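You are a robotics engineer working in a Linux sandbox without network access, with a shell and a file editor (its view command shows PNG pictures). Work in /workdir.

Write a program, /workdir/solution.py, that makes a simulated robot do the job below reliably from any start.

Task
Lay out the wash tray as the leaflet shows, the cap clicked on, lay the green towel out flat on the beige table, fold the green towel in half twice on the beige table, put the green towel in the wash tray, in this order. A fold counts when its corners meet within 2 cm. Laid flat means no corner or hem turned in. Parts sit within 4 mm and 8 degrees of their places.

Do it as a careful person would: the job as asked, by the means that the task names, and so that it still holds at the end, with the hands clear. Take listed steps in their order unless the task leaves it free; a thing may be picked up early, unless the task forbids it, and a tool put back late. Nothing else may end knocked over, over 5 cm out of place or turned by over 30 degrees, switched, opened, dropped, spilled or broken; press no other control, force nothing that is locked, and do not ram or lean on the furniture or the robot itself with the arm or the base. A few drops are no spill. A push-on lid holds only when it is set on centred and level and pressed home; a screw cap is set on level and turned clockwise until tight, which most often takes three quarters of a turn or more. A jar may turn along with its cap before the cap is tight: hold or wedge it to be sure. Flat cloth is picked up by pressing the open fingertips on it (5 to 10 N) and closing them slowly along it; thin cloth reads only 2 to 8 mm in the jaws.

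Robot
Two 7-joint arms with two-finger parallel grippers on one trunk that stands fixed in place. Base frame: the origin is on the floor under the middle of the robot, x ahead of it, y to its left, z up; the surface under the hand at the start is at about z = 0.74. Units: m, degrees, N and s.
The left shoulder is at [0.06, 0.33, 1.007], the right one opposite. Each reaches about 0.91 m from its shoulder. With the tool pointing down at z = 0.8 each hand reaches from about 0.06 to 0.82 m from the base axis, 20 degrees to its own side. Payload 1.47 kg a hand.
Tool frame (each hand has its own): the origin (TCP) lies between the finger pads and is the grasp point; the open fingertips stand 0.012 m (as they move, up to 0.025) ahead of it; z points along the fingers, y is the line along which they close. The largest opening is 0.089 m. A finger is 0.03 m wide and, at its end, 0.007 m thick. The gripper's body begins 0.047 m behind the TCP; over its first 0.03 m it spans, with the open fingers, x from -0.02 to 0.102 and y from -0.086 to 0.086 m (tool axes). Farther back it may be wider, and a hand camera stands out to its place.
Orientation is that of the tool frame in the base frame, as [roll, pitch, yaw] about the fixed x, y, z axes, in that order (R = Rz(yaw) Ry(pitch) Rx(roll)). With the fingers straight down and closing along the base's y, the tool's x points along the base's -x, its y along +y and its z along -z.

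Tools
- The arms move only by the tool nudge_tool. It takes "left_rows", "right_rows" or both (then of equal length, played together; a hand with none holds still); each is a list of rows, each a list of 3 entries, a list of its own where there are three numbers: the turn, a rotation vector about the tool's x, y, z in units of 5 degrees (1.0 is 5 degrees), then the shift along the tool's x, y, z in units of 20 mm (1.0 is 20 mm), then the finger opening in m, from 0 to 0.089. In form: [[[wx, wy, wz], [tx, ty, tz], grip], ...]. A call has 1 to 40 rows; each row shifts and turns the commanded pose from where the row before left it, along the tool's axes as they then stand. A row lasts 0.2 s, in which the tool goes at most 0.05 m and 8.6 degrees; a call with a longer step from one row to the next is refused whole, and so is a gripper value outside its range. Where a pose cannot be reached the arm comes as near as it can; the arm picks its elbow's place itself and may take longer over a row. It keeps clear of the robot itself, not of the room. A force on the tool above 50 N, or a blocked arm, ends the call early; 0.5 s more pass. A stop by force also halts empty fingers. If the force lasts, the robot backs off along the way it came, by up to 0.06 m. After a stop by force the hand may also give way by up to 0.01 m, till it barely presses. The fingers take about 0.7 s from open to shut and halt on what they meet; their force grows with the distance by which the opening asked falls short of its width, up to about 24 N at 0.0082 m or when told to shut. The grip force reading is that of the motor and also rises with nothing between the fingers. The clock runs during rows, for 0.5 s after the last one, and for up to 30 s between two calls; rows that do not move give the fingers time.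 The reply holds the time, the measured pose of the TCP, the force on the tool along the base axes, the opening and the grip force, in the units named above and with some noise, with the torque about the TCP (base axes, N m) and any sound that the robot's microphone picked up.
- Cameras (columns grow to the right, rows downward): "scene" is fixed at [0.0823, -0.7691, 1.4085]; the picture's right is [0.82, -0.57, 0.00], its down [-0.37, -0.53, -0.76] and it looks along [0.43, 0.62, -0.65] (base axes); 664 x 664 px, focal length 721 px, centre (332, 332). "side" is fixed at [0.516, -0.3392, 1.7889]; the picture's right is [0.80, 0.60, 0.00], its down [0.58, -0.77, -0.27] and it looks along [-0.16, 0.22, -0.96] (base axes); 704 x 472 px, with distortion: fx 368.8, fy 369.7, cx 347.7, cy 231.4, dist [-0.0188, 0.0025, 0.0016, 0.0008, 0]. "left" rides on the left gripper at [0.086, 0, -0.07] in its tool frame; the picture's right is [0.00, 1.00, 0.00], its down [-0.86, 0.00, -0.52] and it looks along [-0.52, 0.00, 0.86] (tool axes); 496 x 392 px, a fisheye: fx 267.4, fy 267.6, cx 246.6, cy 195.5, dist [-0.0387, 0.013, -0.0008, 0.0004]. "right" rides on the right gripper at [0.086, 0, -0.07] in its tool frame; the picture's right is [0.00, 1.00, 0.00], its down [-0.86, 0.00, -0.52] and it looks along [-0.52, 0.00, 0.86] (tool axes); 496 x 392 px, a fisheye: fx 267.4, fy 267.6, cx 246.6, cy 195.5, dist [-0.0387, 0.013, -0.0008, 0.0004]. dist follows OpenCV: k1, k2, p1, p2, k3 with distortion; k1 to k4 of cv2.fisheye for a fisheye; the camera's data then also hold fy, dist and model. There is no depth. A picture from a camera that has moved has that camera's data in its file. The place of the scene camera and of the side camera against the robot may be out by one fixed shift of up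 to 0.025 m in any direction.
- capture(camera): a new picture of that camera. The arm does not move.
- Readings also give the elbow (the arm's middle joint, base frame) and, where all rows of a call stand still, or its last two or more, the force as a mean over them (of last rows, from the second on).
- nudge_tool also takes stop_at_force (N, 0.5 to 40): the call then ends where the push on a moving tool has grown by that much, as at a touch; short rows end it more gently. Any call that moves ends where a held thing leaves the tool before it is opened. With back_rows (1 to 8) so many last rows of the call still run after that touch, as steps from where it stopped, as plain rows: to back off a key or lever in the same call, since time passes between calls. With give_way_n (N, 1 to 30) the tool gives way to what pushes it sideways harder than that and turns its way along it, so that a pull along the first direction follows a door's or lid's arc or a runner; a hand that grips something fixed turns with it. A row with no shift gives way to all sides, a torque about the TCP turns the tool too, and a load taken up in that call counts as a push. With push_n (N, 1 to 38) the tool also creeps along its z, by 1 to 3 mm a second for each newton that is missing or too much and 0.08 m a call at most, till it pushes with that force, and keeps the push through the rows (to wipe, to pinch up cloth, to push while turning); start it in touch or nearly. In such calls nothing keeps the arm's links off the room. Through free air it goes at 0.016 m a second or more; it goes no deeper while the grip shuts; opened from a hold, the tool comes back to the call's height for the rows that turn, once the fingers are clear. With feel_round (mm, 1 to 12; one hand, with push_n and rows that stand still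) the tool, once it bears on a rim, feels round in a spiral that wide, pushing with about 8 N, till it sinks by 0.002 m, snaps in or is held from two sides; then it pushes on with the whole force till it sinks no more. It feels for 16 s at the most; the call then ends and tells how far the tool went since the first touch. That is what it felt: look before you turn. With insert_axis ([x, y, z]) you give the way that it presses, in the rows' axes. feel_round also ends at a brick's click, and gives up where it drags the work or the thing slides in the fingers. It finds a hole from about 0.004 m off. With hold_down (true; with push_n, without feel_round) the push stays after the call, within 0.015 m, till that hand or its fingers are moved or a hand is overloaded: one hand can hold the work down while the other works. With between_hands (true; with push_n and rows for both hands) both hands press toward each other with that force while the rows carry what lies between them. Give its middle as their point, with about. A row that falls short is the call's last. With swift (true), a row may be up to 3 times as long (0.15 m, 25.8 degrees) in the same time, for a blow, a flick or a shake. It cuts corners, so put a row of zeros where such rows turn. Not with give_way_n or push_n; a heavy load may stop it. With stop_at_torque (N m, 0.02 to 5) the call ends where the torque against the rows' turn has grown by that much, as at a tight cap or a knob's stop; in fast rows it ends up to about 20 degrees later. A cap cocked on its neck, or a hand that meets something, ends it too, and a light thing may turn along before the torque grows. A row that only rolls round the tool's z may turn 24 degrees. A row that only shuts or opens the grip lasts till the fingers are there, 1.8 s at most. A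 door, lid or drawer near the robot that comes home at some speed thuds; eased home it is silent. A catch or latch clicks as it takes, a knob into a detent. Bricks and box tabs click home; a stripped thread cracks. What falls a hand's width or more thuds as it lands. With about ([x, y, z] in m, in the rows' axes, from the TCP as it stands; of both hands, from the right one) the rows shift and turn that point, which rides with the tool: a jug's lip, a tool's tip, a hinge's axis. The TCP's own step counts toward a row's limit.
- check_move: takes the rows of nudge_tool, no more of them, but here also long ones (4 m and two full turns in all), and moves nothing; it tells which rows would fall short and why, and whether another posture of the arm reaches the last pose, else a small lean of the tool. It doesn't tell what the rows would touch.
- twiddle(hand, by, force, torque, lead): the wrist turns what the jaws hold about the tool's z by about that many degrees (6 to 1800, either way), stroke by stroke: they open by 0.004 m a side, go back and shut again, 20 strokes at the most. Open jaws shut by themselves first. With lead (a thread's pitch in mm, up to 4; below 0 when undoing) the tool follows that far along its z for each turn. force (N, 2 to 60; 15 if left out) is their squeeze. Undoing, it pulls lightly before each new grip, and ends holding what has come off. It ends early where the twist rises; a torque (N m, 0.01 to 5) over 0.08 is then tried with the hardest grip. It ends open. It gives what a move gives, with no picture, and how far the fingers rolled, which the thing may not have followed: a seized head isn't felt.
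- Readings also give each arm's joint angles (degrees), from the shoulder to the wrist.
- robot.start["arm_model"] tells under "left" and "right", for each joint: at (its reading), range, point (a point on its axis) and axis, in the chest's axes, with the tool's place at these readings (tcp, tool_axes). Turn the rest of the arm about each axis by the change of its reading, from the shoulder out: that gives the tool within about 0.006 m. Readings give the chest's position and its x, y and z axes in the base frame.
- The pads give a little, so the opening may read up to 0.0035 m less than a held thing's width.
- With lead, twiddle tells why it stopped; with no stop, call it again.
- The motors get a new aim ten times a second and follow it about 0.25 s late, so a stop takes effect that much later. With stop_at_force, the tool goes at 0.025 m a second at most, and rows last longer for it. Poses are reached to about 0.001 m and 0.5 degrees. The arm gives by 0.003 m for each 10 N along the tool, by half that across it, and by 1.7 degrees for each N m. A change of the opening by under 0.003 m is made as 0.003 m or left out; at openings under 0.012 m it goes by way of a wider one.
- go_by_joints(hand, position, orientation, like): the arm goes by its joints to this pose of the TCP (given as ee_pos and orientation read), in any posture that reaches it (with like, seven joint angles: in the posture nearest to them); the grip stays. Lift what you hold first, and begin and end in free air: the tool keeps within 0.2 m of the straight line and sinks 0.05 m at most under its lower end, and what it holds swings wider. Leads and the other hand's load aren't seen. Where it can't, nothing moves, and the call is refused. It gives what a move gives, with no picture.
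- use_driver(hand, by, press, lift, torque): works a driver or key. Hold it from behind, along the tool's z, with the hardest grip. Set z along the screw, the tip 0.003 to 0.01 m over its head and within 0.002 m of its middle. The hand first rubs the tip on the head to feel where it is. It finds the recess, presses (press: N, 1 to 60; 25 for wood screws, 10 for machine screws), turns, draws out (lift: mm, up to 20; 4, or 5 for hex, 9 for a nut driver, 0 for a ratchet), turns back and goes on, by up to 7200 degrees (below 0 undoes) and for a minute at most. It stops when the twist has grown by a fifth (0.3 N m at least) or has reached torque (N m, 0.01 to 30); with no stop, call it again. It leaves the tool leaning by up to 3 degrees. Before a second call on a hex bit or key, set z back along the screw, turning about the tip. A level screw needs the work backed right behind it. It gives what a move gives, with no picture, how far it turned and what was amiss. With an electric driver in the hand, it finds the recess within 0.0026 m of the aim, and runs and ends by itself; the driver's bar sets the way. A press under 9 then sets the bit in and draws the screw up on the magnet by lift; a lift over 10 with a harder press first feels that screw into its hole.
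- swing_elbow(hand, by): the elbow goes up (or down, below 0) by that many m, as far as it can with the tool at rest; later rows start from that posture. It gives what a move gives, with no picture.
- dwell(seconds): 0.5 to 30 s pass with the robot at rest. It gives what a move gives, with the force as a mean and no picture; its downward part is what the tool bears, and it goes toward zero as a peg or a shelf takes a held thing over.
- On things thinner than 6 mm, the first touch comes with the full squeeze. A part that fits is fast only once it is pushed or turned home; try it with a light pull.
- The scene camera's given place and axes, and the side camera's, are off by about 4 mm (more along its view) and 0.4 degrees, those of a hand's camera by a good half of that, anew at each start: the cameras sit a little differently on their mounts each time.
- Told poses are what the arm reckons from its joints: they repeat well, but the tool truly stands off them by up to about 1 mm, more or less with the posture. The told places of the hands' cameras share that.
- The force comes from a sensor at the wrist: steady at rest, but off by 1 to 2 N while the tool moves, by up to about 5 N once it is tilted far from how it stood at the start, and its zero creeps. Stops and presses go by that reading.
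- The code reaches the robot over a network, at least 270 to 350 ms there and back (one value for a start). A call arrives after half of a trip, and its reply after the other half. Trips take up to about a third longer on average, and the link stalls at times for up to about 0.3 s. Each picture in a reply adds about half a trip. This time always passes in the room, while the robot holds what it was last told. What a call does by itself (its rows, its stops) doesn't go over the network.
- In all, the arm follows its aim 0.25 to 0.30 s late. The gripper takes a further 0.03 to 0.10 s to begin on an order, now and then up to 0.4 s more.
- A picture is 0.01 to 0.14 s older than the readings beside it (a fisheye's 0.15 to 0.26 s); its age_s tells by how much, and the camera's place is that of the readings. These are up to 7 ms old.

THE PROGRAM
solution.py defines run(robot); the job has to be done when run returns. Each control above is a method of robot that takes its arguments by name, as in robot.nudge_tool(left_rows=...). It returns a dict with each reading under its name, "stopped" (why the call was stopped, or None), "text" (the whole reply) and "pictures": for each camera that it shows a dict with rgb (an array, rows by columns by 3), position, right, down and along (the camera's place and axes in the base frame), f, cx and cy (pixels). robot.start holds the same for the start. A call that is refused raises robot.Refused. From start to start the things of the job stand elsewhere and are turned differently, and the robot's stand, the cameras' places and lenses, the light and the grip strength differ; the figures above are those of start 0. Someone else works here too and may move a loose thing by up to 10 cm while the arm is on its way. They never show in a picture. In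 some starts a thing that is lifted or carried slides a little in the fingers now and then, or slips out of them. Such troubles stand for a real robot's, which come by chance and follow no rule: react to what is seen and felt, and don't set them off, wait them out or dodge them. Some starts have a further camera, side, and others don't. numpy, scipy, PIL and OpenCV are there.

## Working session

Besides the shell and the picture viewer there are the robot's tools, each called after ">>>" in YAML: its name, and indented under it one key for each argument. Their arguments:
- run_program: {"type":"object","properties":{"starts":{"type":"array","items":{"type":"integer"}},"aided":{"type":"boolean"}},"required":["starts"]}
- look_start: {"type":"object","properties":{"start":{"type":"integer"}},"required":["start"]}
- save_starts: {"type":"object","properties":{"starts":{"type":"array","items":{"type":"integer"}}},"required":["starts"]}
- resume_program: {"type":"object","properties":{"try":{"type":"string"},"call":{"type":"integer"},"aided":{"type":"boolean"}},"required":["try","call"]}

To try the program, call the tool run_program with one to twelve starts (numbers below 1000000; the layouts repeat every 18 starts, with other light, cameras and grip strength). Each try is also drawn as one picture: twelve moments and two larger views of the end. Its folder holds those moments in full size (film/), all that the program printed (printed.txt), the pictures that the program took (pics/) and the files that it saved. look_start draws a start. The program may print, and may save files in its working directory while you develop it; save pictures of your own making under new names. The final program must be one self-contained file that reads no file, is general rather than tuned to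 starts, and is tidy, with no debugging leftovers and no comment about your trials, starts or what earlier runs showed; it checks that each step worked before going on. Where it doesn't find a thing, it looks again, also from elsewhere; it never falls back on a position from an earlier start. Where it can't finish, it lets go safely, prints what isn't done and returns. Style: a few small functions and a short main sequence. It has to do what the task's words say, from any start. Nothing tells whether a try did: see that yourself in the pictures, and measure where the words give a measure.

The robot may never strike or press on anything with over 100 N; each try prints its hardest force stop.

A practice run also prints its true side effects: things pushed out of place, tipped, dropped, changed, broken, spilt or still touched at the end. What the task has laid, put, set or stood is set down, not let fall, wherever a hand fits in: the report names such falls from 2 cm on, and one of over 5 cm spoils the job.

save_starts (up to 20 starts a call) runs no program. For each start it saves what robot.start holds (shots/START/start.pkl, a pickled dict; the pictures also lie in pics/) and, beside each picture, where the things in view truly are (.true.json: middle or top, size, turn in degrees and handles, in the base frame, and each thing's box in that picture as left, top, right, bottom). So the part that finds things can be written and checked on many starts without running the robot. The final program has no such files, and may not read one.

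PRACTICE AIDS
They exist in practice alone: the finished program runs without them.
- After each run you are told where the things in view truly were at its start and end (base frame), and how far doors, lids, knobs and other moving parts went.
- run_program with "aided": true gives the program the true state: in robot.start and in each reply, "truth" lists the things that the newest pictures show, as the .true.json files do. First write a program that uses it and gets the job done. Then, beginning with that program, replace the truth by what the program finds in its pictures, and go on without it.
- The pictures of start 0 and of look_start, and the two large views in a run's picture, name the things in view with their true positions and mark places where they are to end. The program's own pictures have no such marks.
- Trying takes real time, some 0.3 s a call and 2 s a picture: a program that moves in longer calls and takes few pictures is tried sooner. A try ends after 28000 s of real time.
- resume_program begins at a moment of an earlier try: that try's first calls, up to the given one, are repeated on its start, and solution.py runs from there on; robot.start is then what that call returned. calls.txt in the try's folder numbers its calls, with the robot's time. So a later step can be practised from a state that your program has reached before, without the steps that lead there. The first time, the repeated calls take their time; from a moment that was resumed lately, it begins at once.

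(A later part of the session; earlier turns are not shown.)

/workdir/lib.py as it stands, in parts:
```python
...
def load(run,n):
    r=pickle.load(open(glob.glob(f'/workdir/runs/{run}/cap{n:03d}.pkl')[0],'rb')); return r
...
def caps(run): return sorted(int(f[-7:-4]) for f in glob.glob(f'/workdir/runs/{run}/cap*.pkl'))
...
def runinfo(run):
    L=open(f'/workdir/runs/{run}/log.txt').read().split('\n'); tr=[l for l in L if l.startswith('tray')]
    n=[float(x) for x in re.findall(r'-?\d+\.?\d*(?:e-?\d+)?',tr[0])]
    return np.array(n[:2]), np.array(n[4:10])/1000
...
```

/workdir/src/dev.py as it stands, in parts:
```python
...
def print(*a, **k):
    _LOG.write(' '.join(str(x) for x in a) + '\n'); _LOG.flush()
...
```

```bash
cd /workdir && cat lib.py o3.py hang.py tails.py lg.sh m.py; grep -v '^  #\|TRUE' runs/017_start3/log.txt | tail -32 | cut -c1-220
```

```text
note=print
import pickle, glob, sys, json, time
for f in ['head','motion','cam','shapes','room','parts','outline']: exec(open(f'/workdir/src/{f}.py').read())
np.set_printoptions(precision=4, suppress=True, linewidth=200)
def load(run,n):
    r=pickle.load(open(glob.glob(f'/workdir/runs/{run}/cap{n:03d}.pkl')[0],'rb')); return r
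def view(r): return View(list(r['pictures'].values())[0])
def ortho(v,x0,x1,y0,y1,h,res):
    xs=np.arange(x1,x0,-res); ys=np.arange(y1,y0,-res)
    P=np.stack([*np.meshgrid(xs,ys,indexing='ij'),np.full((len(xs),len(ys)),TABLE+h)],-1)
    px=v.pixels(P).astype(np.float32)
    return cv2.remap(np.ascontiguousarray(v.rgb[:,:,::-1]),px[...,0],px[...,1],cv2.INTER_CUBIC)
def tile(ims,cols,out):
    H=max(i.shape[0] for i in ims); W=max(i.shape[1] for i in ims)
    ims=[np.pad(i,((0,H-i.shape[0]),(0,W-i.shape[1]),(0,0))) for i in ims]
    while len(ims)%cols: ims.append(ims[0]*0)
    cv2.imwrite(out,np.vstack([np.hstack(ims[i:i+cols]) for i in range(0,len(ims),cols)]))
PAL=np.array([(140,170,180),(255,255,255),(120,120,120),(0,0,0),(30,70,120),(0,160,0),(200,160,255),(160,0,200),(0,120,255),(0,230,230),(255,0,0)],np.uint8)
def labimg(v): return (PAL[v.labels]*(0.5+0.5*v.clear[...,None])).astype(np.uint8)
TRUE={'white soap dish':DISH,'pink soap':SOAP,'orange hand scrubber':SCRUBBER,'yellow lotion bottle':BOTTLE,'white push cap':CAP}
import re
def caps(run): return sorted(int(f[-7:-4]) for f in glob.glob(f'/workdir/runs/{run}/cap*.pkl'))
def hmap(pts):
    H=np.zeros((90,150)); i=np.round((pts[:,0]-0.15)/0.01).astype(int); j=np.round((pts[:,1]+0.7)/0.01).astype(int)
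    np.maximum.at(H,(i,j),pts[:,2]-TABLE)
    return cv2.resize(cv2.applyColorMap((H[::-1,::-1]/0.27*255).astype(np.uint8),cv2.COLORMAP_TURBO),None,fx=3.3,fy=3.3,interpolation=cv2.INTER_NEAREST)

_B={}
def vw(run,n,mount=np.zeros(6)):
    r=load(run,n); h=list(r['pictures'])[0]; s=int(run.split('start')[1].split('_')[0])
    if (run,h) not in _B:
        import os
        f=f'/workdir/runs/{run}/start.pkl'
        st=pickle.load(open(f if os.path.exists(f) else f'/workdir/shots/{s}/start.pkl','rb')); _B[run,h]=View(st['pictures'][h]).beige
    v=View(r['pictures'][h],mount,_B[run,h]); v.hand=h; v.truth={t['name']:t for t in r.get('truth') or []}; v.n=n
    return v

class FakeRobot:
    Refused=Exception
    def __init__(s,n): s.start=pickle.load(open(f'/workdir/shots/{n}/start.pkl','rb'))

def runinfo(run):
    L=open(f'/workdir/runs/{run}/log.txt').read().split('\n'); tr=[l for l in L if l.startswith('tray')]
    n=[float(x) for x in re.findall(r'-?\d+\.?\d*(?:e-?\d+)?',tr[0])]
    return np.array(n[:2]), np.array(n[4:10])/1000
def towel_img(v,o,origin,res=0.0015,x0=-0.22,x1=0.26,y0=0.08,y1=0.66,text=''):
    im=ortho(v,origin[0]+x0,origin[0]+x1,origin[1]+y0,origin[1]+y1,0.004,res)
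    px=lambda p:(int(round((origin[1]+y1-p[1])/res)),int(round((origin[0]+x1-p[0])/res)))
    if 'green towel' in v.truth:
        for i,c in enumerate(v.truth['green towel']['own_corners']): cv2.circle(im,px(c),2,(0,0,255),-1); cv2.putText(im,str(i),px(c),0,0.4,(0,0,255),1)
    if o is not None:
        for t in o.tips: cv2.line(im,px(t.place),px(t.place+0.02*heading(t.out)),(255,255,0),1); cv2.putText(im,'%d'%t.angle,px(t.place+0.025*heading(t.out)),0,0.35,(255,255,0),1)
        for _,a,b in o.long_edges()[:1]: cv2.line(im,px(a.place),px(b.place),(255,0,255),1)
    cv2.putText(im,text,(3,12),0,0.4,(0,255,255),1)
    return im
def result_caps(run):
    L=open(f'/workdir/runs/{run}/log.txt').read().split('\n'); out=[]; n=None
    for l in L:
        m=re.match(r'  #(\d+) capture (left|right)',l)
        if m: n=int(m.group(1))
        if l.startswith('RESULT'): out.append(n)
    return out
exec(open('lib.py').read())
# o3.py cols res run[:k0:k1]...
ims=[]
for a in sys.argv[3:]:
    run,*k=a.split(':'); origin,mount=runinfo(run)
    for n in result_caps(run)[slice(*[int(x) if x else None for x in k]) if k else slice(None)]:
        v=vw(run,n); v.remount(mount if v.hand=='right' else np.zeros(6)); t0=time.time(); o=Outline(v,origin)
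        T=v.truth.get('green towel',{})
        ims.append(towel_img(v,o,origin,float(sys.argv[2]),text='%s #%d a%.2f c%.2f z%d'%(run[-7:],n,o.area/SHORT/LONG,o.creases().max() if o.tips else 0,(T.get('top_z',TABLE)-TABLE)*1000)))
tile(ims,int(sys.argv[1]),'v/a.png')
import re,sys,numpy as np
for run in sys.argv[1:]:
    L=open(f'runs/{run}/log.txt').read().split('\n'); print('==',run)
    o=[float(x) for x in re.findall(r'-?\d+\.?\d*',[l for l in L if l.startswith('tray')][0])[:2]]
    for i,l in enumerate(L):
        if l.startswith('span'):
            t=[x for x in L[:i] if 'TRUE towel' in x][-1]; C=np.array(eval(t[t.index('[['):t.index(']]')+2]))
            d=[x for x in L[:i] if x.startswith('  #')][-2]
            print(l[:10],((C-[*o,.74])*1000).round().astype(int).tolist(), re.findall(r'[lr] \[[^]]*\]|g\d+\.\d/\d+',d), d.split()[0])
exec(open('lib.py').read())
ims=[]
for run in sys.argv[2:]:
    origin,mount=runinfo(run); L=open(f'runs/{run}/log.txt').read().split('\n')
    for l in L:
        m=re.match(r'  #(\d+) capture (left|right)',l)
        if m: n=int(m.group(1))
        if l.startswith('tail'):
            v=vw(run,n); v.remount(mount if v.hand=='right' else np.zeros(6)); o=Outline(v,origin)
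            ims.append(towel_img(v,o,origin,0.002,text='%s #%d'%(run[-7:],n)))
tile(ims,int(sys.argv[1]),'v/b.png')
#!/bin/bash
# lg.sh run [from] [to]
sed 's/np.float64//g; s/array//g; s/  */ /g; s/\[ /[/g; s/ q\[[^]]*\]//g' runs/$1/log.txt | sed -n "${2:-1},${3:-9999}p" | cut -c1-${W:-230}
import cv2,numpy as np,sys
# m.py out cols height files...
out=sys.argv[1]; cols=int(sys.argv[2]); H=int(sys.argv[3]); ims=[]
for f in sys.argv[4:]:
    im=cv2.imread(f)
    if im.shape[:2]==(392,496): im=im[::-1,::-1]
    im=cv2.resize(im,None,fx=H/im.shape[0],fy=H/im.shape[0],interpolation=cv2.INTER_AREA if H<im.shape[0] else cv2.INTER_CUBIC)
    cv2.putText(im,f.split('/')[-1][:-4],(5,18),0,0.55,(0,255,255),1); ims.append(im)
rows=[np.hstack(ims[i:i+cols]) for i in range(0,len(ims),cols)]
W=max(r.shape[1] for r in rows)
cv2.imwrite(out,np.vstack([np.pad(r,((0,0),(0,W-r.shape[1]),(0,0))) for r in rows]))
fold {'right': (0, np.float64(-88.64480712588035)), 'left': (30.0, np.float64(91.35519287411965))}
pinch right 0.046 0.0003 0.0 0.030299999999999994
pinch right 0.06 0.0119 28.2 0.029200000000000004
pinch left 0.046 0.0046 27.8 0.02859999999999996
   PINCHED [[143, 572, 2], [-94, 575, 3], [-104, 189, 6], [87, 210, 1]] top 21 {'l': [130, 546, 29], 'r': [89, 205, 30]}
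   ARC [[107, 571, 54], [-94, 575, 3], [-106, 189, 6], [65, 196, 29]] top 81 {'l': [94, 545, 92], 'r': [63, 204, 73]}
   ARC [[45, 568, 89], [-94, 575, 3], [-106, 189, 6], [23, 196, 55]] top 114 {'l': [31, 542, 126], 'r': [18, 205, 99]}
   ARC [[-14, 566, 48], [-94, 575, 3], [-107, 190, 6], [-13, 194, 31]] top 73 {'l': [-28, 539, 85], 'r': [-24, 204, 71]}
   ARC [[-49, 565, 11], [-95, 574, 3], [-112, 191, 5], [-33, 194, 10]] top 31 {'l': [-67, 538, 39], 'r': [-51, 204, 38]}
   OPEN [[-38, 565, 13], [-84, 575, 3], [-104, 189, 6], [-25, 194, 13]] top 25 {'l': [-79, 538, 37], 'r': [-63, 203, 38]}
   OPEN [[-68, 565, 12], [-115, 574, 3], [-135, 194, 5], [-56, 194, 11]] top 26 {'l': [-95, 538, 39], 'r': [-79, 204, 38]}
   OPEN [[-76, 565, 29], [-114, 574, 3], [-135, 195, 5], [-54, 192, 17]] top 29 {'l': [-95, 537, 88], 'r': [-80, 203, 88]}
RESULT fold1 real 1461 [[-76, 565], [-114, 574], [-135, 195], [-54, 192]] z [29, 3, 5, 17] d01,12,23,30,02,13 [46, 379, 81, 373, 375, 386] 29 0.47
   SEEN area 0.49 crease 0.20 [([-136, 195], 91, 2), ([-9, 176], 88, 1), ([6, 589], 82, 6), ([-114, 578], 95, 4)]
fold {'left': (0, np.float64(-182.74074846109906))}
pinch left 0.052000000000000005 0.0066 10.6 0.034499999999999975
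   PINCHED [[-74, 565, 28], [-112, 574, 3], [-130, 203, 23], [-60, 223, 44]] top 44 {'l': [-77, 226, 34]}
   ARC [[-74, 565, 28], [-112, 574, 3], [-142, 200, 21], [-57, 285, 147]] top 147 {'l': [-75, 287, 137]}
   ARC [[-74, 566, 28], [-112, 574, 3], [-94, 426, 50], [-51, 390, 207]] top 207 {'l': [-69, 391, 197]}
   ARC [[-74, 566, 28], [-112, 574, 3], [-86, 452, 8], [-47, 488, 137]] top 137 {'l': [-65, 489, 127]}
   ARC [[-86, 578, 22], [-112, 577, 3], [-79, 447, 8], [-43, 554, 61]] top 61 {'l': [-61, 555, 51]}
   OPEN [[-84, 576, 27], [-112, 577, 3], [-78, 446, 8], [-39, 590, 34]] top 51 {'l': [-61, 567, 52]}
   OPEN [[-85, 577, 27], [-111, 578, 3], [-77, 443, 8], [-41, 589, 34]] top 45 {'l': [-60, 584, 51]}
   OPEN [[-84, 576, 30], [-111, 578, 3], [-74, 440, 8], [-33, 598, 11]] top 41 {'l': [-60, 583, 102]}
RESULT fold2 real 1621 [[-83, 576], [-111, 578], [-74, 440], [-34, 598]] z [30, 3, 8, 12] d01,12,23,30,02,13 [38, 142, 163, 56, 138, 80] 46 0.27
   SEEN area 0.30 crease 0.48 [([-126, 356], 96, 3), ([21, 402], 92, 9), ([10, 580], 104, 3), ([-67, 608], 121, 24), ([-112, 577], 116, 4), ([-156, 427], 129, 2)]
stow (0, np.float64(-180.43231178119714))
pinch right 0.054 0.0157 17.0 0.0413
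   PINCHED [[-82, 581, 30], [-110, 583, 3], [-72, 452, 9], [-32, 603, 12]] top 46 {'r': [-50, 418, 41]}
   HANGS [[-90, 222, 34], [-105, 223, 3], [-84, 95, 36], [-26, 240, 11]] top 94 {'r': [-51, 79, 97]}
   LANDED [[-82, 135, 39], [-102, 141, 19], [-81, 2, 15], [-29, 151, 37]] top 67 {'r': [-45, -29, 49]}
RESULT stowed real 1737 [[-81, 133], [-102, 141], [-82, 1], [-30, 148]] z [39, 15, 15, 37] d01,12,23,30,02,13 [32, 141, 157, 53, 134, 75] 51 0.28
```

```bash
cd /workdir && python3 o3.py 7 0.0023 017_start2 017_start4 017_start12 017_start17 && python3 tails.py 6 017_start0 017_start3 017_start17 017_start2 017_start4 017_start12 && echo ok
```

```text
ok
```

View /workdir/v/a.png

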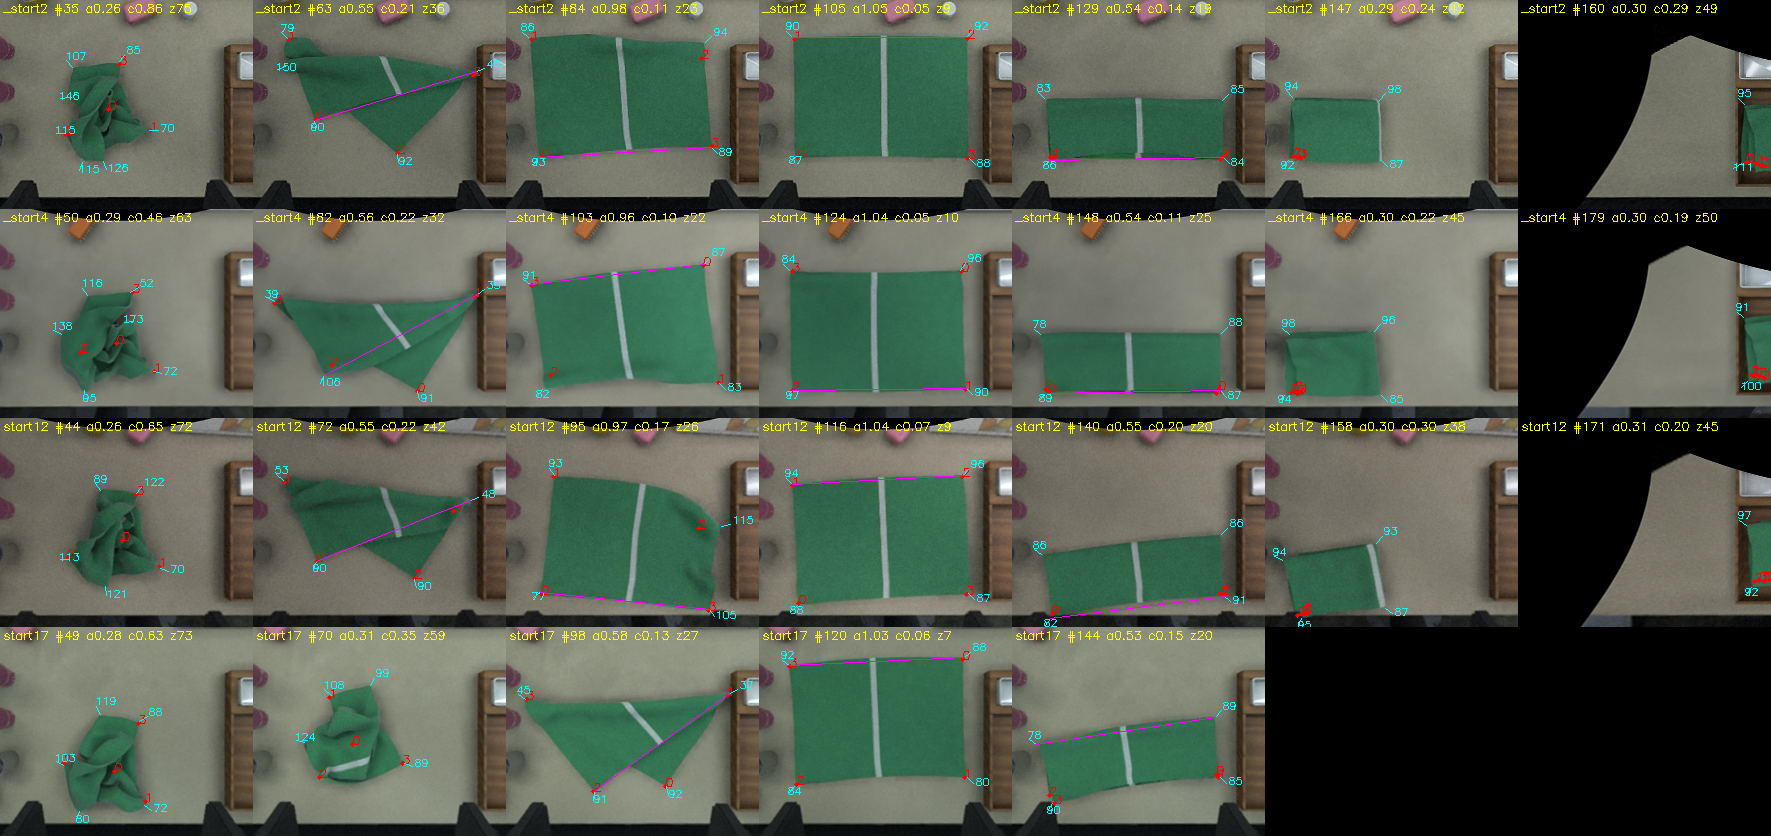

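View /workdir/v/b.png

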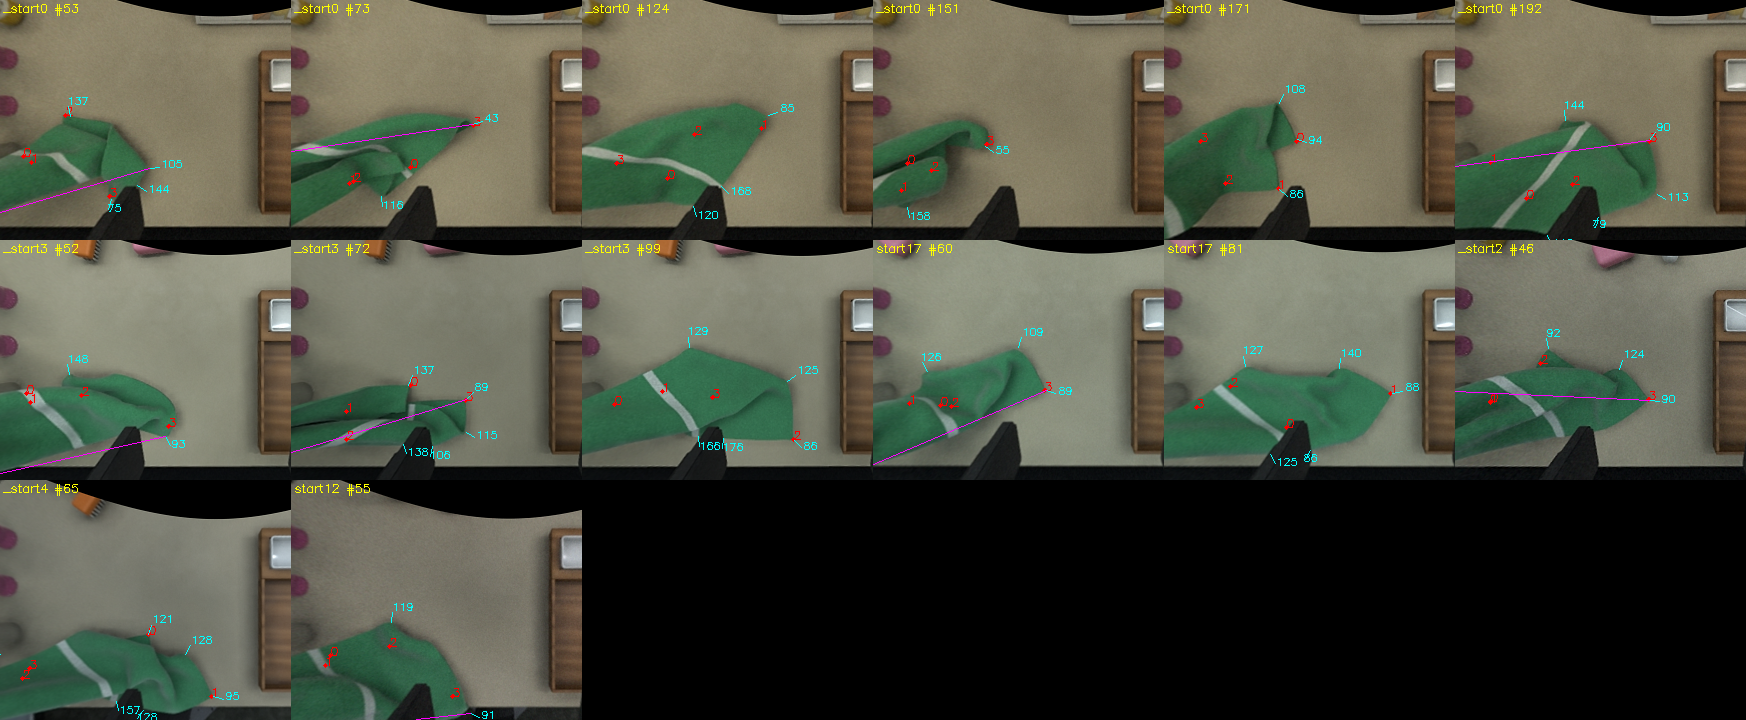

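```bash
cd /workdir && cat > tl.py <<'E'
import re,sys,numpy as np
for run in sys.argv[1:]:
    L=open(f'runs/{run}/log.txt').read().split('\n'); print('==',run)
    o=[float(x) for x in re.findall(r'-?\d+\.?\d*',[l for l in L if l.startswith('tray')][0])[:2]]
    def tr(i):
        t=[x for x in L[:i] if 'TRUE towel' in x][-1]; return ((np.array(eval(t[t.index('[['):t.index(']]')+2]))-[*o,.74])*1000).round().astype(int).tolist()
    for i,l in enumerate(L):
        if l.startswith('open_out'): print('open',re.sub(r'np.float64|\s+|(?<=\.\d{3})\d+',' ',l)[8:60], tr(i))
        if l.startswith('pinch'): print('    ',l[:34], tr(i))
        if l.startswith('tail'): print('   tail',re.sub(r'np.float64|array|\s+|(?<=\.\d{3})\d+','',l)[4:], tr(i))
E
python3 tl.py 017_start0 017_start3 017_start17 017_start2 017_start4 017_start12 | grep -v '^    *pinch right' | cut -c1-200; sed -n '/def trail_path/,/def was_held/p' src/towel_old.py; sed -n '/def across/,/^def /p' src/towel_old.py
```

```text
== 017_start0
open  left [-0.083  0.314 ] 77.272  (0,  (-91.752 )) [[-52, 413, 3], [-76, 313, 15], [-118, 508, 3], [46, 403, 13]]
     pinch left 0.04 0.0073 11.7 0.0348 [[-52, 411, 3], [-96, 303, 11], [-128, 503, 3], [46, 402, 13]]
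   tail (([-0.073,0.368]),(105.789),(-88.314),1) [[-52, 614, 28], [-63, 599, 173], [31, 531, 6], [-131, 443, 3]]
open  left [0.149  0.455 ] 88.617  (0,  (9.321 )) [[3, 539, 24], [67, 509, 5], [10, 531, 3], [-70, 448, 23]]
     pinch left 0.052 0.0073 6.8 0.0314 [[17, 534, 24], [84, 495, 5], [25, 524, 3], [-65, 451, 23]]
   tail (([0.012,0.298]),(43.417),(-75.520),1) [[-73, 423, 19], [-105, 545, 137], [-101, 536, 3], [11, 296, 13]]
     pinch left 0.046 0.0087 24.2 0.033 [[-118, 448, 3], [45, 540, 4], [-62, 373, 3], [125, 181, 3]]
open  left [-0.073  0.479 ] 94.671  (0,  (145.358 )) [[69, 521, 3], [41, 535, 17], [26, 496, 3], [-73, 481, 4]]
     pinch left 0.052 0.0039 23.6 0.033 [[58, 520, 3], [24, 532, 15], [17, 493, 3], [-69, 477, 13]]
   tail (([0.029,0.292]),(86.088),(-70.612),1) [[-96, 491, 6], [5, 303, 3], [-7, 437, 8], [-65, 593, 181]]
open  left [-0.035  0.332 ] 122.826  (0,  (-169.667 )) [[-25, 326, 4], [95, 170, 3], [74, 368, 3], [80, 607, 4]]
     pinch left 0.052 0.0104 22.9 0.034 [[-35, 331, 11], [92, 171, 3], [75, 356, 3], [70, 594, 3]]
   tail (([-0.030,0.434]),(52.442),(-122.948),-1) [[-65, 593, 174], [-120, 605, 7], [-80, 544, 73], [-27, 434, 3]]
open  left [0.127  0.427 ] 77.311  (0,  (143.888 )) [[34, 515, 41], [-85, 508, 7], [38, 445, 27], [-12, 423, 3]]
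     pinch left 0.04 0.0081 13.8 0.0400 [[54, 524, 34], [-88, 499, 7], [42, 449, 30], [-8, 421, 3]]
   tail (([-0.020,0.397]),(91.320),(-109.283),1) [[-21, 396, 3], [-115, 432, 3], [-106, 538, 48], [-21, 589, 17]]
open  left [-0.116 0.460 ] 35.191  (0,  (-177.347 )) [[-27, 395, 3], [-114, 451, 4], [-15, 433, 20], [-3, 569, 3]]
     pinch left 0.04 0.0112 23.3 0.0254 [[-28, 396, 3], [-115, 459, 6], [-17, 434, 20], [-3, 569, 3]]
   tail (([-0.124,0.261]),(113.028),(-120.597),-1) [[-136, 518, 3], [-64, 591, 180], [-108, 427, 5], [-21, 273, 15]]
== 017_start3
open  left [-0.084 0.320 ] 63.814  (0,  (-105.800 )) [[-37, 411, 3], [-80, 320, 9], [-35, 545, 6], [73, 389, 3]]
     pinch left 0.04 0.0088 15.1 0.0301 [[-39, 409, 3], [-83, 317, 3], [-35, 545, 6], [72, 389, 3]]
   tail (([-0.131,0.330]),(93.811),(-152.610),1) [[-47, 609, 112], [-64, 600, 176], [-51, 498, 3], [-113, 325, 3]]
open  left [0.111  0.427 ] 89.995  (0,  (-21.464 )) [[47, 517, 28], [84, 488, 16], [-55, 495, 3], [-114, 325, 3]]
     pinch left 0.052 0.0088 28.0 0.031 [[49, 517, 32], [76, 458, 3], [-55, 496, 3], [-114, 325, 3]]
   tail (([-0.125,0.314]),(115.610),(-122.343),-1) [[-30, 422, 3], [-82, 550, 162], [-138, 551, 3], [-60, 313, 4]]
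open  left [0.161  0.413 ] 86.275  (0,  (0.557 )) [[164, 411, 4], [-80, 514, 3], [74, 372, 3], [-31, 159, 5]]
     pinch left 0.052 0.0053 28.5 0.029 [[163, 415, 20], [-76, 508, 9], [70, 375, 3], [-24, 161, 7]]
   tail (([-0.138,0.239]),(86.833),(-133.416),1) [[-68, 597, 187], [-43, 501, 2], [-138, 239, 6], [-53, 400, 6]]
     pinch left 0.046 0.0063 9.2 0.0283 [[122, 606, 15], [-73, 488, 4], [93, 149, 16], [-107, 308, 6]]
     pinch left 0.046 0.0049 27.6 0.028 [[168, 578, 3], [-64, 567, 2], [-93, 183, 16], [81, 248, 3]]
     pinch left 0.046 0.0046 27.8 0.028 [[144, 572, 2], [-94, 575, 3], [-104, 189, 6], [87, 210, 1]]
     pinch left 0.052000000000000005 0. [[-74, 565, 28], [-112, 574, 3], [-130, 203, 23], [-60, 223, 44]]
== 017_start17
open  left [-0.150  0.328 ] 72.025  (0,  (-121.300 )) [[-72, 398, 3], [-141, 327, 11], [-53, 515, 3], [40, 342, 4]]
     pinch left 0.04 0.0077 26.7 0.0301 [[-74, 394, 3], [-148, 327, 8], [-53, 516, 3], [40, 342, 4]]
   tail (([-0.037,0.318]),(89.267),(-107.784),1) [[-70, 525, 46], [-65, 588, 176], [-72, 503, 3], [-39, 318, 4]]
open  left [-0.053  0.318 ] 89.747  (0,  (-107.623 )) [[-10, 432, 27], [98, 486, 3], [-85, 507, 3], [-52, 318, 4]]
     pinch left 0.052 0.0036 28.1 0.028 [[-9, 431, 29], [99, 485, 3], [-87, 505, 3], [-50, 315, 14]]
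   tail (([-0.045,0.208]),(88.772),(-77.520),1) [[-114, 415, 3], [-46, 207, 3], [-32, 528, 3], [-73, 596, 187]]
     pinch left 0.046 0.0053 19.7 0.028 [[-106, 293, 3], [85, 160, 20], [-83, 482, 7], [94, 614, 11]]
     pinch left 0.046 0.0043 16.5 0.030 [[150, 194, 7], [-83, 186, 3], [-94, 578, 5], [153, 582, 4]]
== 017_start2
open  left [-0.038  0.318 ] 70.877  (0,  (-93.909 )) [[8, 413, 3], [-40, 316, 11], [-48, 510, 3], [113, 386, 4]]
     pinch left 0.04 0.0093 15.4 0.0300 [[6, 408, 3], [-45, 316, 8], [-48, 510, 3], [113, 386, 4]]
   tail (([-0.059,0.276]),(90.626),(-97.880),1) [[-62, 591, 70], [-65, 591, 176], [14, 490, 3], [-58, 274, 3]]
     pinch left 0.046 0.0043 21.8 0.029 [[26, 530, 1], [191, 569, 3], [-94, 336, 3], [103, 157, 23]]
     pinch left 0.046 0.0043 21.8 0.028 [[-59, 582, 1], [168, 604, 3], [125, 214, 3], [-36, 192, 6]]
     pinch left 0.046 0.0049 22.0 0.028 [[-92, 575, 3], [133, 574, 2], [136, 183, 7], [-98, 180, 3]]
     pinch left 0.052000000000000005 0. [[-100, 571, 3], [-101, 564, 19], [-89, 200, 38], [-90, 193, 18]]
== 017_start4
open  left [0.069  0.360 ] 52.497  (0,  (124.610 )) [[-48, 393, 3], [-113, 306, 11], [-68, 476, 3], [68, 357, 9]]
     pinch left 0.04 0.0 21.0 0.0297000 [[-48, 393, 3], [-113, 306, 11], [-69, 476, 3], [80, 366, 3]]
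     pinch left 0.052 0.0037 25.8 0.027 [[-48, 393, 3], [-113, 306, 11], [-70, 476, 3], [76, 358, 8]]
   tail (([-0.169,0.238]),(95.042),(-105.483),1) [[-47, 363, 3], [-172, 237, 5], [-135, 616, 17], [-116, 602, 168]]
     pinch left 0.046 0.0099 25.5 0.028 [[-157, 278, 3], [41, 156, 27], [-101, 480, 3], [43, 611, 9]]
     pinch left 0.046 0.0044 25.6 0.028 [[91, 211, 23], [-138, 173, 5], [-122, 558, 3], [91, 595, 3]]
     pinch left 0.046 0.0065 11.7 0.028 [[82, 193, 11], [-151, 185, 3], [-157, 582, 3], [119, 584, 3]]
     pinch left 0.052000000000000005 0. [[-143, 194, 17], [-141, 191, 4], [-155, 577, 3], [-158, 569, 21]]
== 017_start12
open  left [-0.082  0.297 ] 70.671  (0,  (-110.746 )) [[-20, 380, 3], [-81, 295, 14], [-60, 506, 3], [85, 346, 7]]
     pinch left 0.04 0.0096 27.6 0.0339 [[-21, 379, 3], [-88, 293, 20], [-60, 506, 3], [85, 346, 7]]
   tail (([-0.200,0.307]),(91.218),(-114.490),1) [[-89, 582, 50], [-110, 591, 185], [-71, 463, 3], [-171, 338, 3]]
     pinch left 0.046 0.0075 9.0 0.0302 [[-30, 529, 2], [112, 589, 11], [-108, 289, 3], [43, 196, 7]]
     pinch left 0.046 0.0044 27.8 0.030 [[-114, 573, 2], [124, 553, 3], [9, 218, 3], [-139, 193, 2]]
     pinch left 0.046 0.0065 3.8 0.0314 [[-161, 573, 3], [81, 574, 2], [86, 191, 4], [-140, 182, 3]]
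     pinch left 0.052000000000000005 0. [[-185, 566, 3], [-188, 565, 16], [-138, 196, 35], [-132, 189, 3]]
    def trail_path(self, hand, tip, yaw):
        """Poses that lift a pinched tip till the towel hangs free, and trail it out toward the hand's own side."""
        side, x = SIDE[hand], self.near + 0.04
        spin = wrap(side * 90 - tip.out)
        start, end = np.array([x, self.middle - side * 0.15]), np.array([x, self.middle + side * 0.2])
        return [(at(place, height), down(yaw + share * spin, lean, -side * 90)) for place, height, share, lean in (
            (tip.end, 0.15, 0, 0), (0.7 * tip.end + 0.3 * start, 0.27, 0.33, 0), (0.4 * tip.end + 0.6 * start, 0.36, 0.67, 20),
            (start, 0.44, 1, 38), (start, 0.52, 1, 48), ((start + end) / 2, 0.35, 1, 24), (end, 0.2, 1, 0))]

    def open_out(self, outline):
        """Trails the towel out by a tip, takes its tail, which is a corner, and lays it out between the two."""
        bench = self.bench
        tips = sorted(outline.tips, key=lambda tip: tip.angle + sum(80 * (np.linalg.norm(tip.end - old) < 0.06) for old in self.last))
        for tip, hand in itertools.product(tips, SIDE):
            grip = self.grip_at(hand, tip, lambda yaw: self.trail_path(hand, tip, yaw))
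            if grip:
                break
        else:
            raise Failed("the towel is out of reach")
        other, held = OTHER[hand], self.trail_path(hand, tip, grip[1])
        note("open_out", hand, tip.end - self.origin, tip.angle, grip)
        bench.park(other)
        if self.take_tip(hand, tip, grip[1]) and bench.follow([{hand: (*pose, None)} for pose in held], speed=0.16):
            tail = min(self.see(other, SIDE[other] * 0.15, 0.25).tips, key=lambda tip: SIDE[hand] * tip.end[1], default=None)
            note("tail", tail and (tail.end - self.origin, tail.angle, tail.out))
            if tail and np.linalg.norm(tail.end - held[-1][0][:2]) > 0.25:
                spin = np.clip(wrap(SIDE[other] * 90 - tail.out), -45, 45)
                take = self.grip_at(other, tail, lambda yaw: [point[other][:2] for point in self.lay_path(-1, 0.395, {other: yaw + spin - 90})])
                if take and self.take_tip(other, tail, take[1]):
                    return self.lay(-1, {hand: grip[1] + wrap(SIDE[hand] * 90 - tip.out) - 90, other: take[1] + spin - 90})
        self.put_down()

    def flat(self, outline):
        corners = outline.corners(SHORT, LONG)
        return bool(corners) and outline.area > 0.95 * SHORT * LONG and outline.creases().max() < 0.1 \
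            and all(tip.blunt < 0.009 and 62 < tip.angle < 108 for pair in corners.values() for tip in pair)

    def spread(self):
        bench, before = self.bench, 0.0
        for _ in range(12):
            bench.park("left")
            outline = self.see()
            report(self, "spread", outline)
            if not outline.tips:
                raise Failed("the towel was not found")
            if self.flat(outline):
                return outline
            pairs = outline.long_edges() if outline.area > min(before + 0.005, 0.8 * SHORT * LONG) else []
            pairs.sort(key=lambda pair: sum(np.linalg.norm(tip.end - old) < 0.06 for tip in pair for old in self.last))
            before = outline.area
            if not any(self.lay_by(outline, pair) for pair in pairs):
                before = 0.0
                self.open_out(outline)
        raise Failed("the towel is not laid out flat")
```

```bash
cd /workdir && python3 tl.py 016_start0 016_start3 016_start17 016_start2 016_start4 016_start12 | grep -v '^    *pinch' | cut -c1-200; ls runs/017_start0 runs/017_start0/film | head -50 | tr '\n' ' '
```

```text
== 016_start0
open  left [-0.082  0.315 ] 72.112  (0,  (-92.158 )) [[-52, 413, 3], [-76, 313, 15], [-118, 508, 3], [46, 403, 13]]
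   tail (([-0.098,0.284]),(86.802),(-114.373)) [[-17, 593, 39], [-60, 602, 198], [-44, 486, 3], [-98, 284, 3]]
open  left [-0.028  0.606 ] 31.904  (35,  (87.419 )) [[172, 556, 7], [-24, 599, 18], [81, 376, 2], [151, 178, 8]]
   tail (([-0.003,0.232]),(68.747),(-84.947)) [[-64, 543, 6], [-52, 590, 192], [-98, 396, 3], [-18, 236, 3]]
== 016_start3
open  left [-0.087  0.323 ] 61.397  (0,  (-109.802 )) [[-37, 411, 3], [-80, 320, 9], [-35, 545, 6], [72, 389, 3]]
   tail (([-0.052,0.288]),(82.620),(-92.411)) [[-27, 570, 45], [-45, 596, 193], [-48, 497, 3], [-53, 285, 3]]
open  left [-0.026  0.596 ] 37.564  (35,  (166.181 )) [[173, 558, 12], [-16, 599, 4], [26, 389, 3], [132, 178, 11]]
   tail (([-0.012,0.224]),(72.353),(-91.674)) [[-43, 564, 5], [-77, 588, 183], [-61, 442, 3], [-12, 223, 3]]
== 016_start17
open  left [-0.148  0.327 ] 76.381  (0,  (-120.712 )) [[-72, 398, 3], [-141, 327, 11], [-53, 515, 3], [40, 342, 4]]
   tail (([-0.081,0.290]),(80.606),(-102.104)) [[-72, 499, 73], [-47, 602, 180], [-30, 513, 3], [-82, 290, 3]]
== 016_start2
open  left [-0.039  0.318 ] 70.691  (0,  (-93.670 )) [[8, 413, 3], [-40, 316, 11], [-48, 510, 3], [113, 386, 4]]
   tail (([-0.032,0.304]),(87.930),(-73.665)) [[-59, 529, 48], [-51, 601, 182], [-66, 526, 3], [-33, 303, 3]]
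open  left [-0.030  0.599 ] 44.059  (35,  (167.545 )) [[176, 552, 9], [-21, 602, 3], [40, 372, 3], [149, 178, 12]]
   tail (([-0.037,0.214]),(72.536),(-99.595)) [[-80, 588, 6], [-77, 587, 179], [-52, 430, 3], [-37, 214, 3]]
== 016_start4
open  left [0.067  0.358 ] 50.274  (0,  (122.158 )) [[-48, 393, 3], [-113, 306, 11], [-68, 476, 3], [68, 357, 9]]
   tail (([-0.086,0.248]),(76.248),(-106.669)) [[-42, 415, 3], [-87, 246, 9], [-135, 535, 8], [-119, 599, 179]]
== 016_start12
open  left [-0.080  0.296 ] 76.693  (0,  (-109.980 )) [[-20, 380, 3], [-81, 295, 14], [-60, 506, 3], [85, 346, 7]]
   tail (([-0.131,0.280]),(87.316),(-109.796)) [[-94, 558, 30], [-95, 611, 183], [-93, 479, 3], [-130, 279, 3]]
open  left [-0.129  0.232 ] 90.277  (0,  (-135.138 )) [[-5, 540, 3], [128, 548, 34], [120, 202, 35], [-130, 232, 3]]
   tail (([-0.087,0.206]),(88.965),(-76.460)) [[-107, 448, 3], [-87, 205, 3], [-74, 509, 3], [-112, 594, 193]]
runs/017_start0: calls.txt cap004.pkl cap006.pkl cap008.pkl cap010.pkl cap012.pkl cap014.pkl cap017.pkl cap021.pkl cap025.pkl cap026.pkl cap042.pkl cap053.pkl cap063.pkl cap073.pkl cap090.pkl cap114.pkl cap124.pkl cap141.pkl cap151.pkl cap161.pkl cap171.pkl cap182.pkl cap192.pkl cap209.pkl film film.png log.txt pics printed.txt solution.py start.pkl  runs/017_start0/film: 00_0s.png 01_25s.png 02_48s.png 03_68s.png 04_98s.png 05_134s.png 06_183s.png 07_235s.png 08_291s.png 09_370s.png 10_471s.png 11_590s.png 
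```

```bash
cd /workdir && cat > mv.py <<'E'
exec(open('lib.py').read())
for run in sys.argv[1:]:
    seen={}; print('==',run); origin,_=runinfo(run)
    for n in caps(run):
        for t in load(run,n).get('truth') or []:
            if 'centre' not in t or 'towel' in t['name']: continue
            c=np.array(t['centre']); L=seen.setdefault(t['name'],[])
            d=[np.linalg.norm(c-p) for p in L]
            if L and min(d)>0.003 and (min(d)<0.05 or not any(k in t['name'] for k in('fridge','funnel','peg'))): print(n,t['name'],((L[int(np.argmin(d))][:2]-origin)*1000).round(),'->',((c[:2]-origin)*1000).round(),t.get('tilt'))
            if not L or min(d)>0.003:
                if L and 'fridge' in t['name'] and n>20: print('  new',n,t['name'],((c[:2]-origin)*1000).round(),c[2])
                L.append(c)
E
python3 mv.py 017_start4 017_start0 017_start12 017_start3 017_start2 017_start17; grep -n 'RESULT\|capture' runs/017_start4/log.txt | cut -c1-40 | tr '\n' ';' | cut -c1-1500
```

```text
== 017_start4
50 white soap dish [ 74. 221.] -> [105.  84.] 0
50 orange hand scrubber [158. 450.] -> [220. 464.] 0
50 yellow lotion bottle [261. 498.] -> [271. 512.] 0
50 white push cap [215. 362.] -> [107. -91.] 0
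== 017_start0
42 white soap dish [133. 224.] -> [105.  85.] 0
42 orange hand scrubber [208. 349.] -> [106.  -8.] 0
== 017_start12
44 white soap dish [ 93. 295.] -> [105.  86.] 0
44 orange hand scrubber [111. 552.] -> [297. 701.] 0
44 yellow lotion bottle [230. 462.] -> [247. 443.] 0
== 017_start3
41 white soap dish [224. 196.] -> [104.  85.] 0
41 white push cap [152. 252.] -> [ 99. -90.] 0
142 white soap dish [104.  85.] -> [108.  87.] 0
183 wash tray [-1. -0.] -> [4. 4.] 0
== 017_start2
35 white soap dish [121. 296.] -> [104.  86.] 0
== 017_start17
49 white soap dish [ 82. 276.] -> [105.  86.] 0
49 orange hand scrubber [197. 398.] -> [106.  -7.] 0
49 white push cap [165. 499.] -> [298. 762.] 0
6:  #4 capture left real 11 took 2.5;8:  #6 capture left real 19 took 2.1;10:  #8 capture left real 27 took 1.8;12:  #10 capture right real 33 took 1.8;14:  #12 capture right real 42 took 2.6;16:  #14 capture right real 51 took 2.8;19:  #17 capture right real 59 took 1.7;23:  #21 capture right real 68 took 1.8;27:  #25 capture right real 78 took 2.1;29:  #26 capture scene real 81 took 2.5;65:  #50 capture right real 179 took 1.7;66:RESULT spread real 179 [[-48, 393], [;98:  #65 capture right real 307 took 2.7;128:  #82 capture right real 429 took 2.;129:RESULT spread real 429 [[-158, 282],;160:  #103 capture right real 587 took 2;161:RESULT spread real 587 [[132, 206], ;192:  #124 capture right real 797 took 1;193:RESULT spread real 796 [[118, 196], ;221:  #139 capture right real 941 took 3;234:  #148 capture right real 970 took 2;235:RESULT fold1 real 970 [[-155, 185], ;257:  #159 capture left real 1054 took 2;268:  #166 capture right real 1087 took ;269:RESULT fold2 real 1087 [[-160, 601],;282:  #173 capture scene real 1168 took ;287:  #175 capture right real 1184 took ;293:  #179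 capture right real 1204 took ;294:  #180 capture scene real 1206 took ;295:RESULT stowed real 1205 [[-124, 116];
```

```bash
cd /workdir && python3 - <<'E'
exec(open('lib.py').read())
run='017_start4'; origin,_=runinfo(run)
for n in caps(run):
    print(n,[((np.array(t['centre'])[:2]-origin)*1000).round().astype(int).tolist() for t in load(run,n).get('truth') or [] if 'fridge' in t['name']])
E
python3 m.py v/c.png 3 520 runs/017_start4/film/0[0257]*.png runs/017_start4/film/1[01]*.png
```

```text
4 [[49, 650], [144, 650], [144, 740]]
6 [[144, 650], [144, 740], [49, 650]]
8 [[49, 650]]
10 [[49, 650]]
12 [[49, 650]]
14 [[49, 650]]
17 []
21 []
25 []
26 []
50 [[49, 650]]
65 [[49, 650], [144, 650], [144, 740]]
82 []
103 []
124 []
139 []
148 []
159 []
166 []
173 []
175 []
179 []
180 []
```

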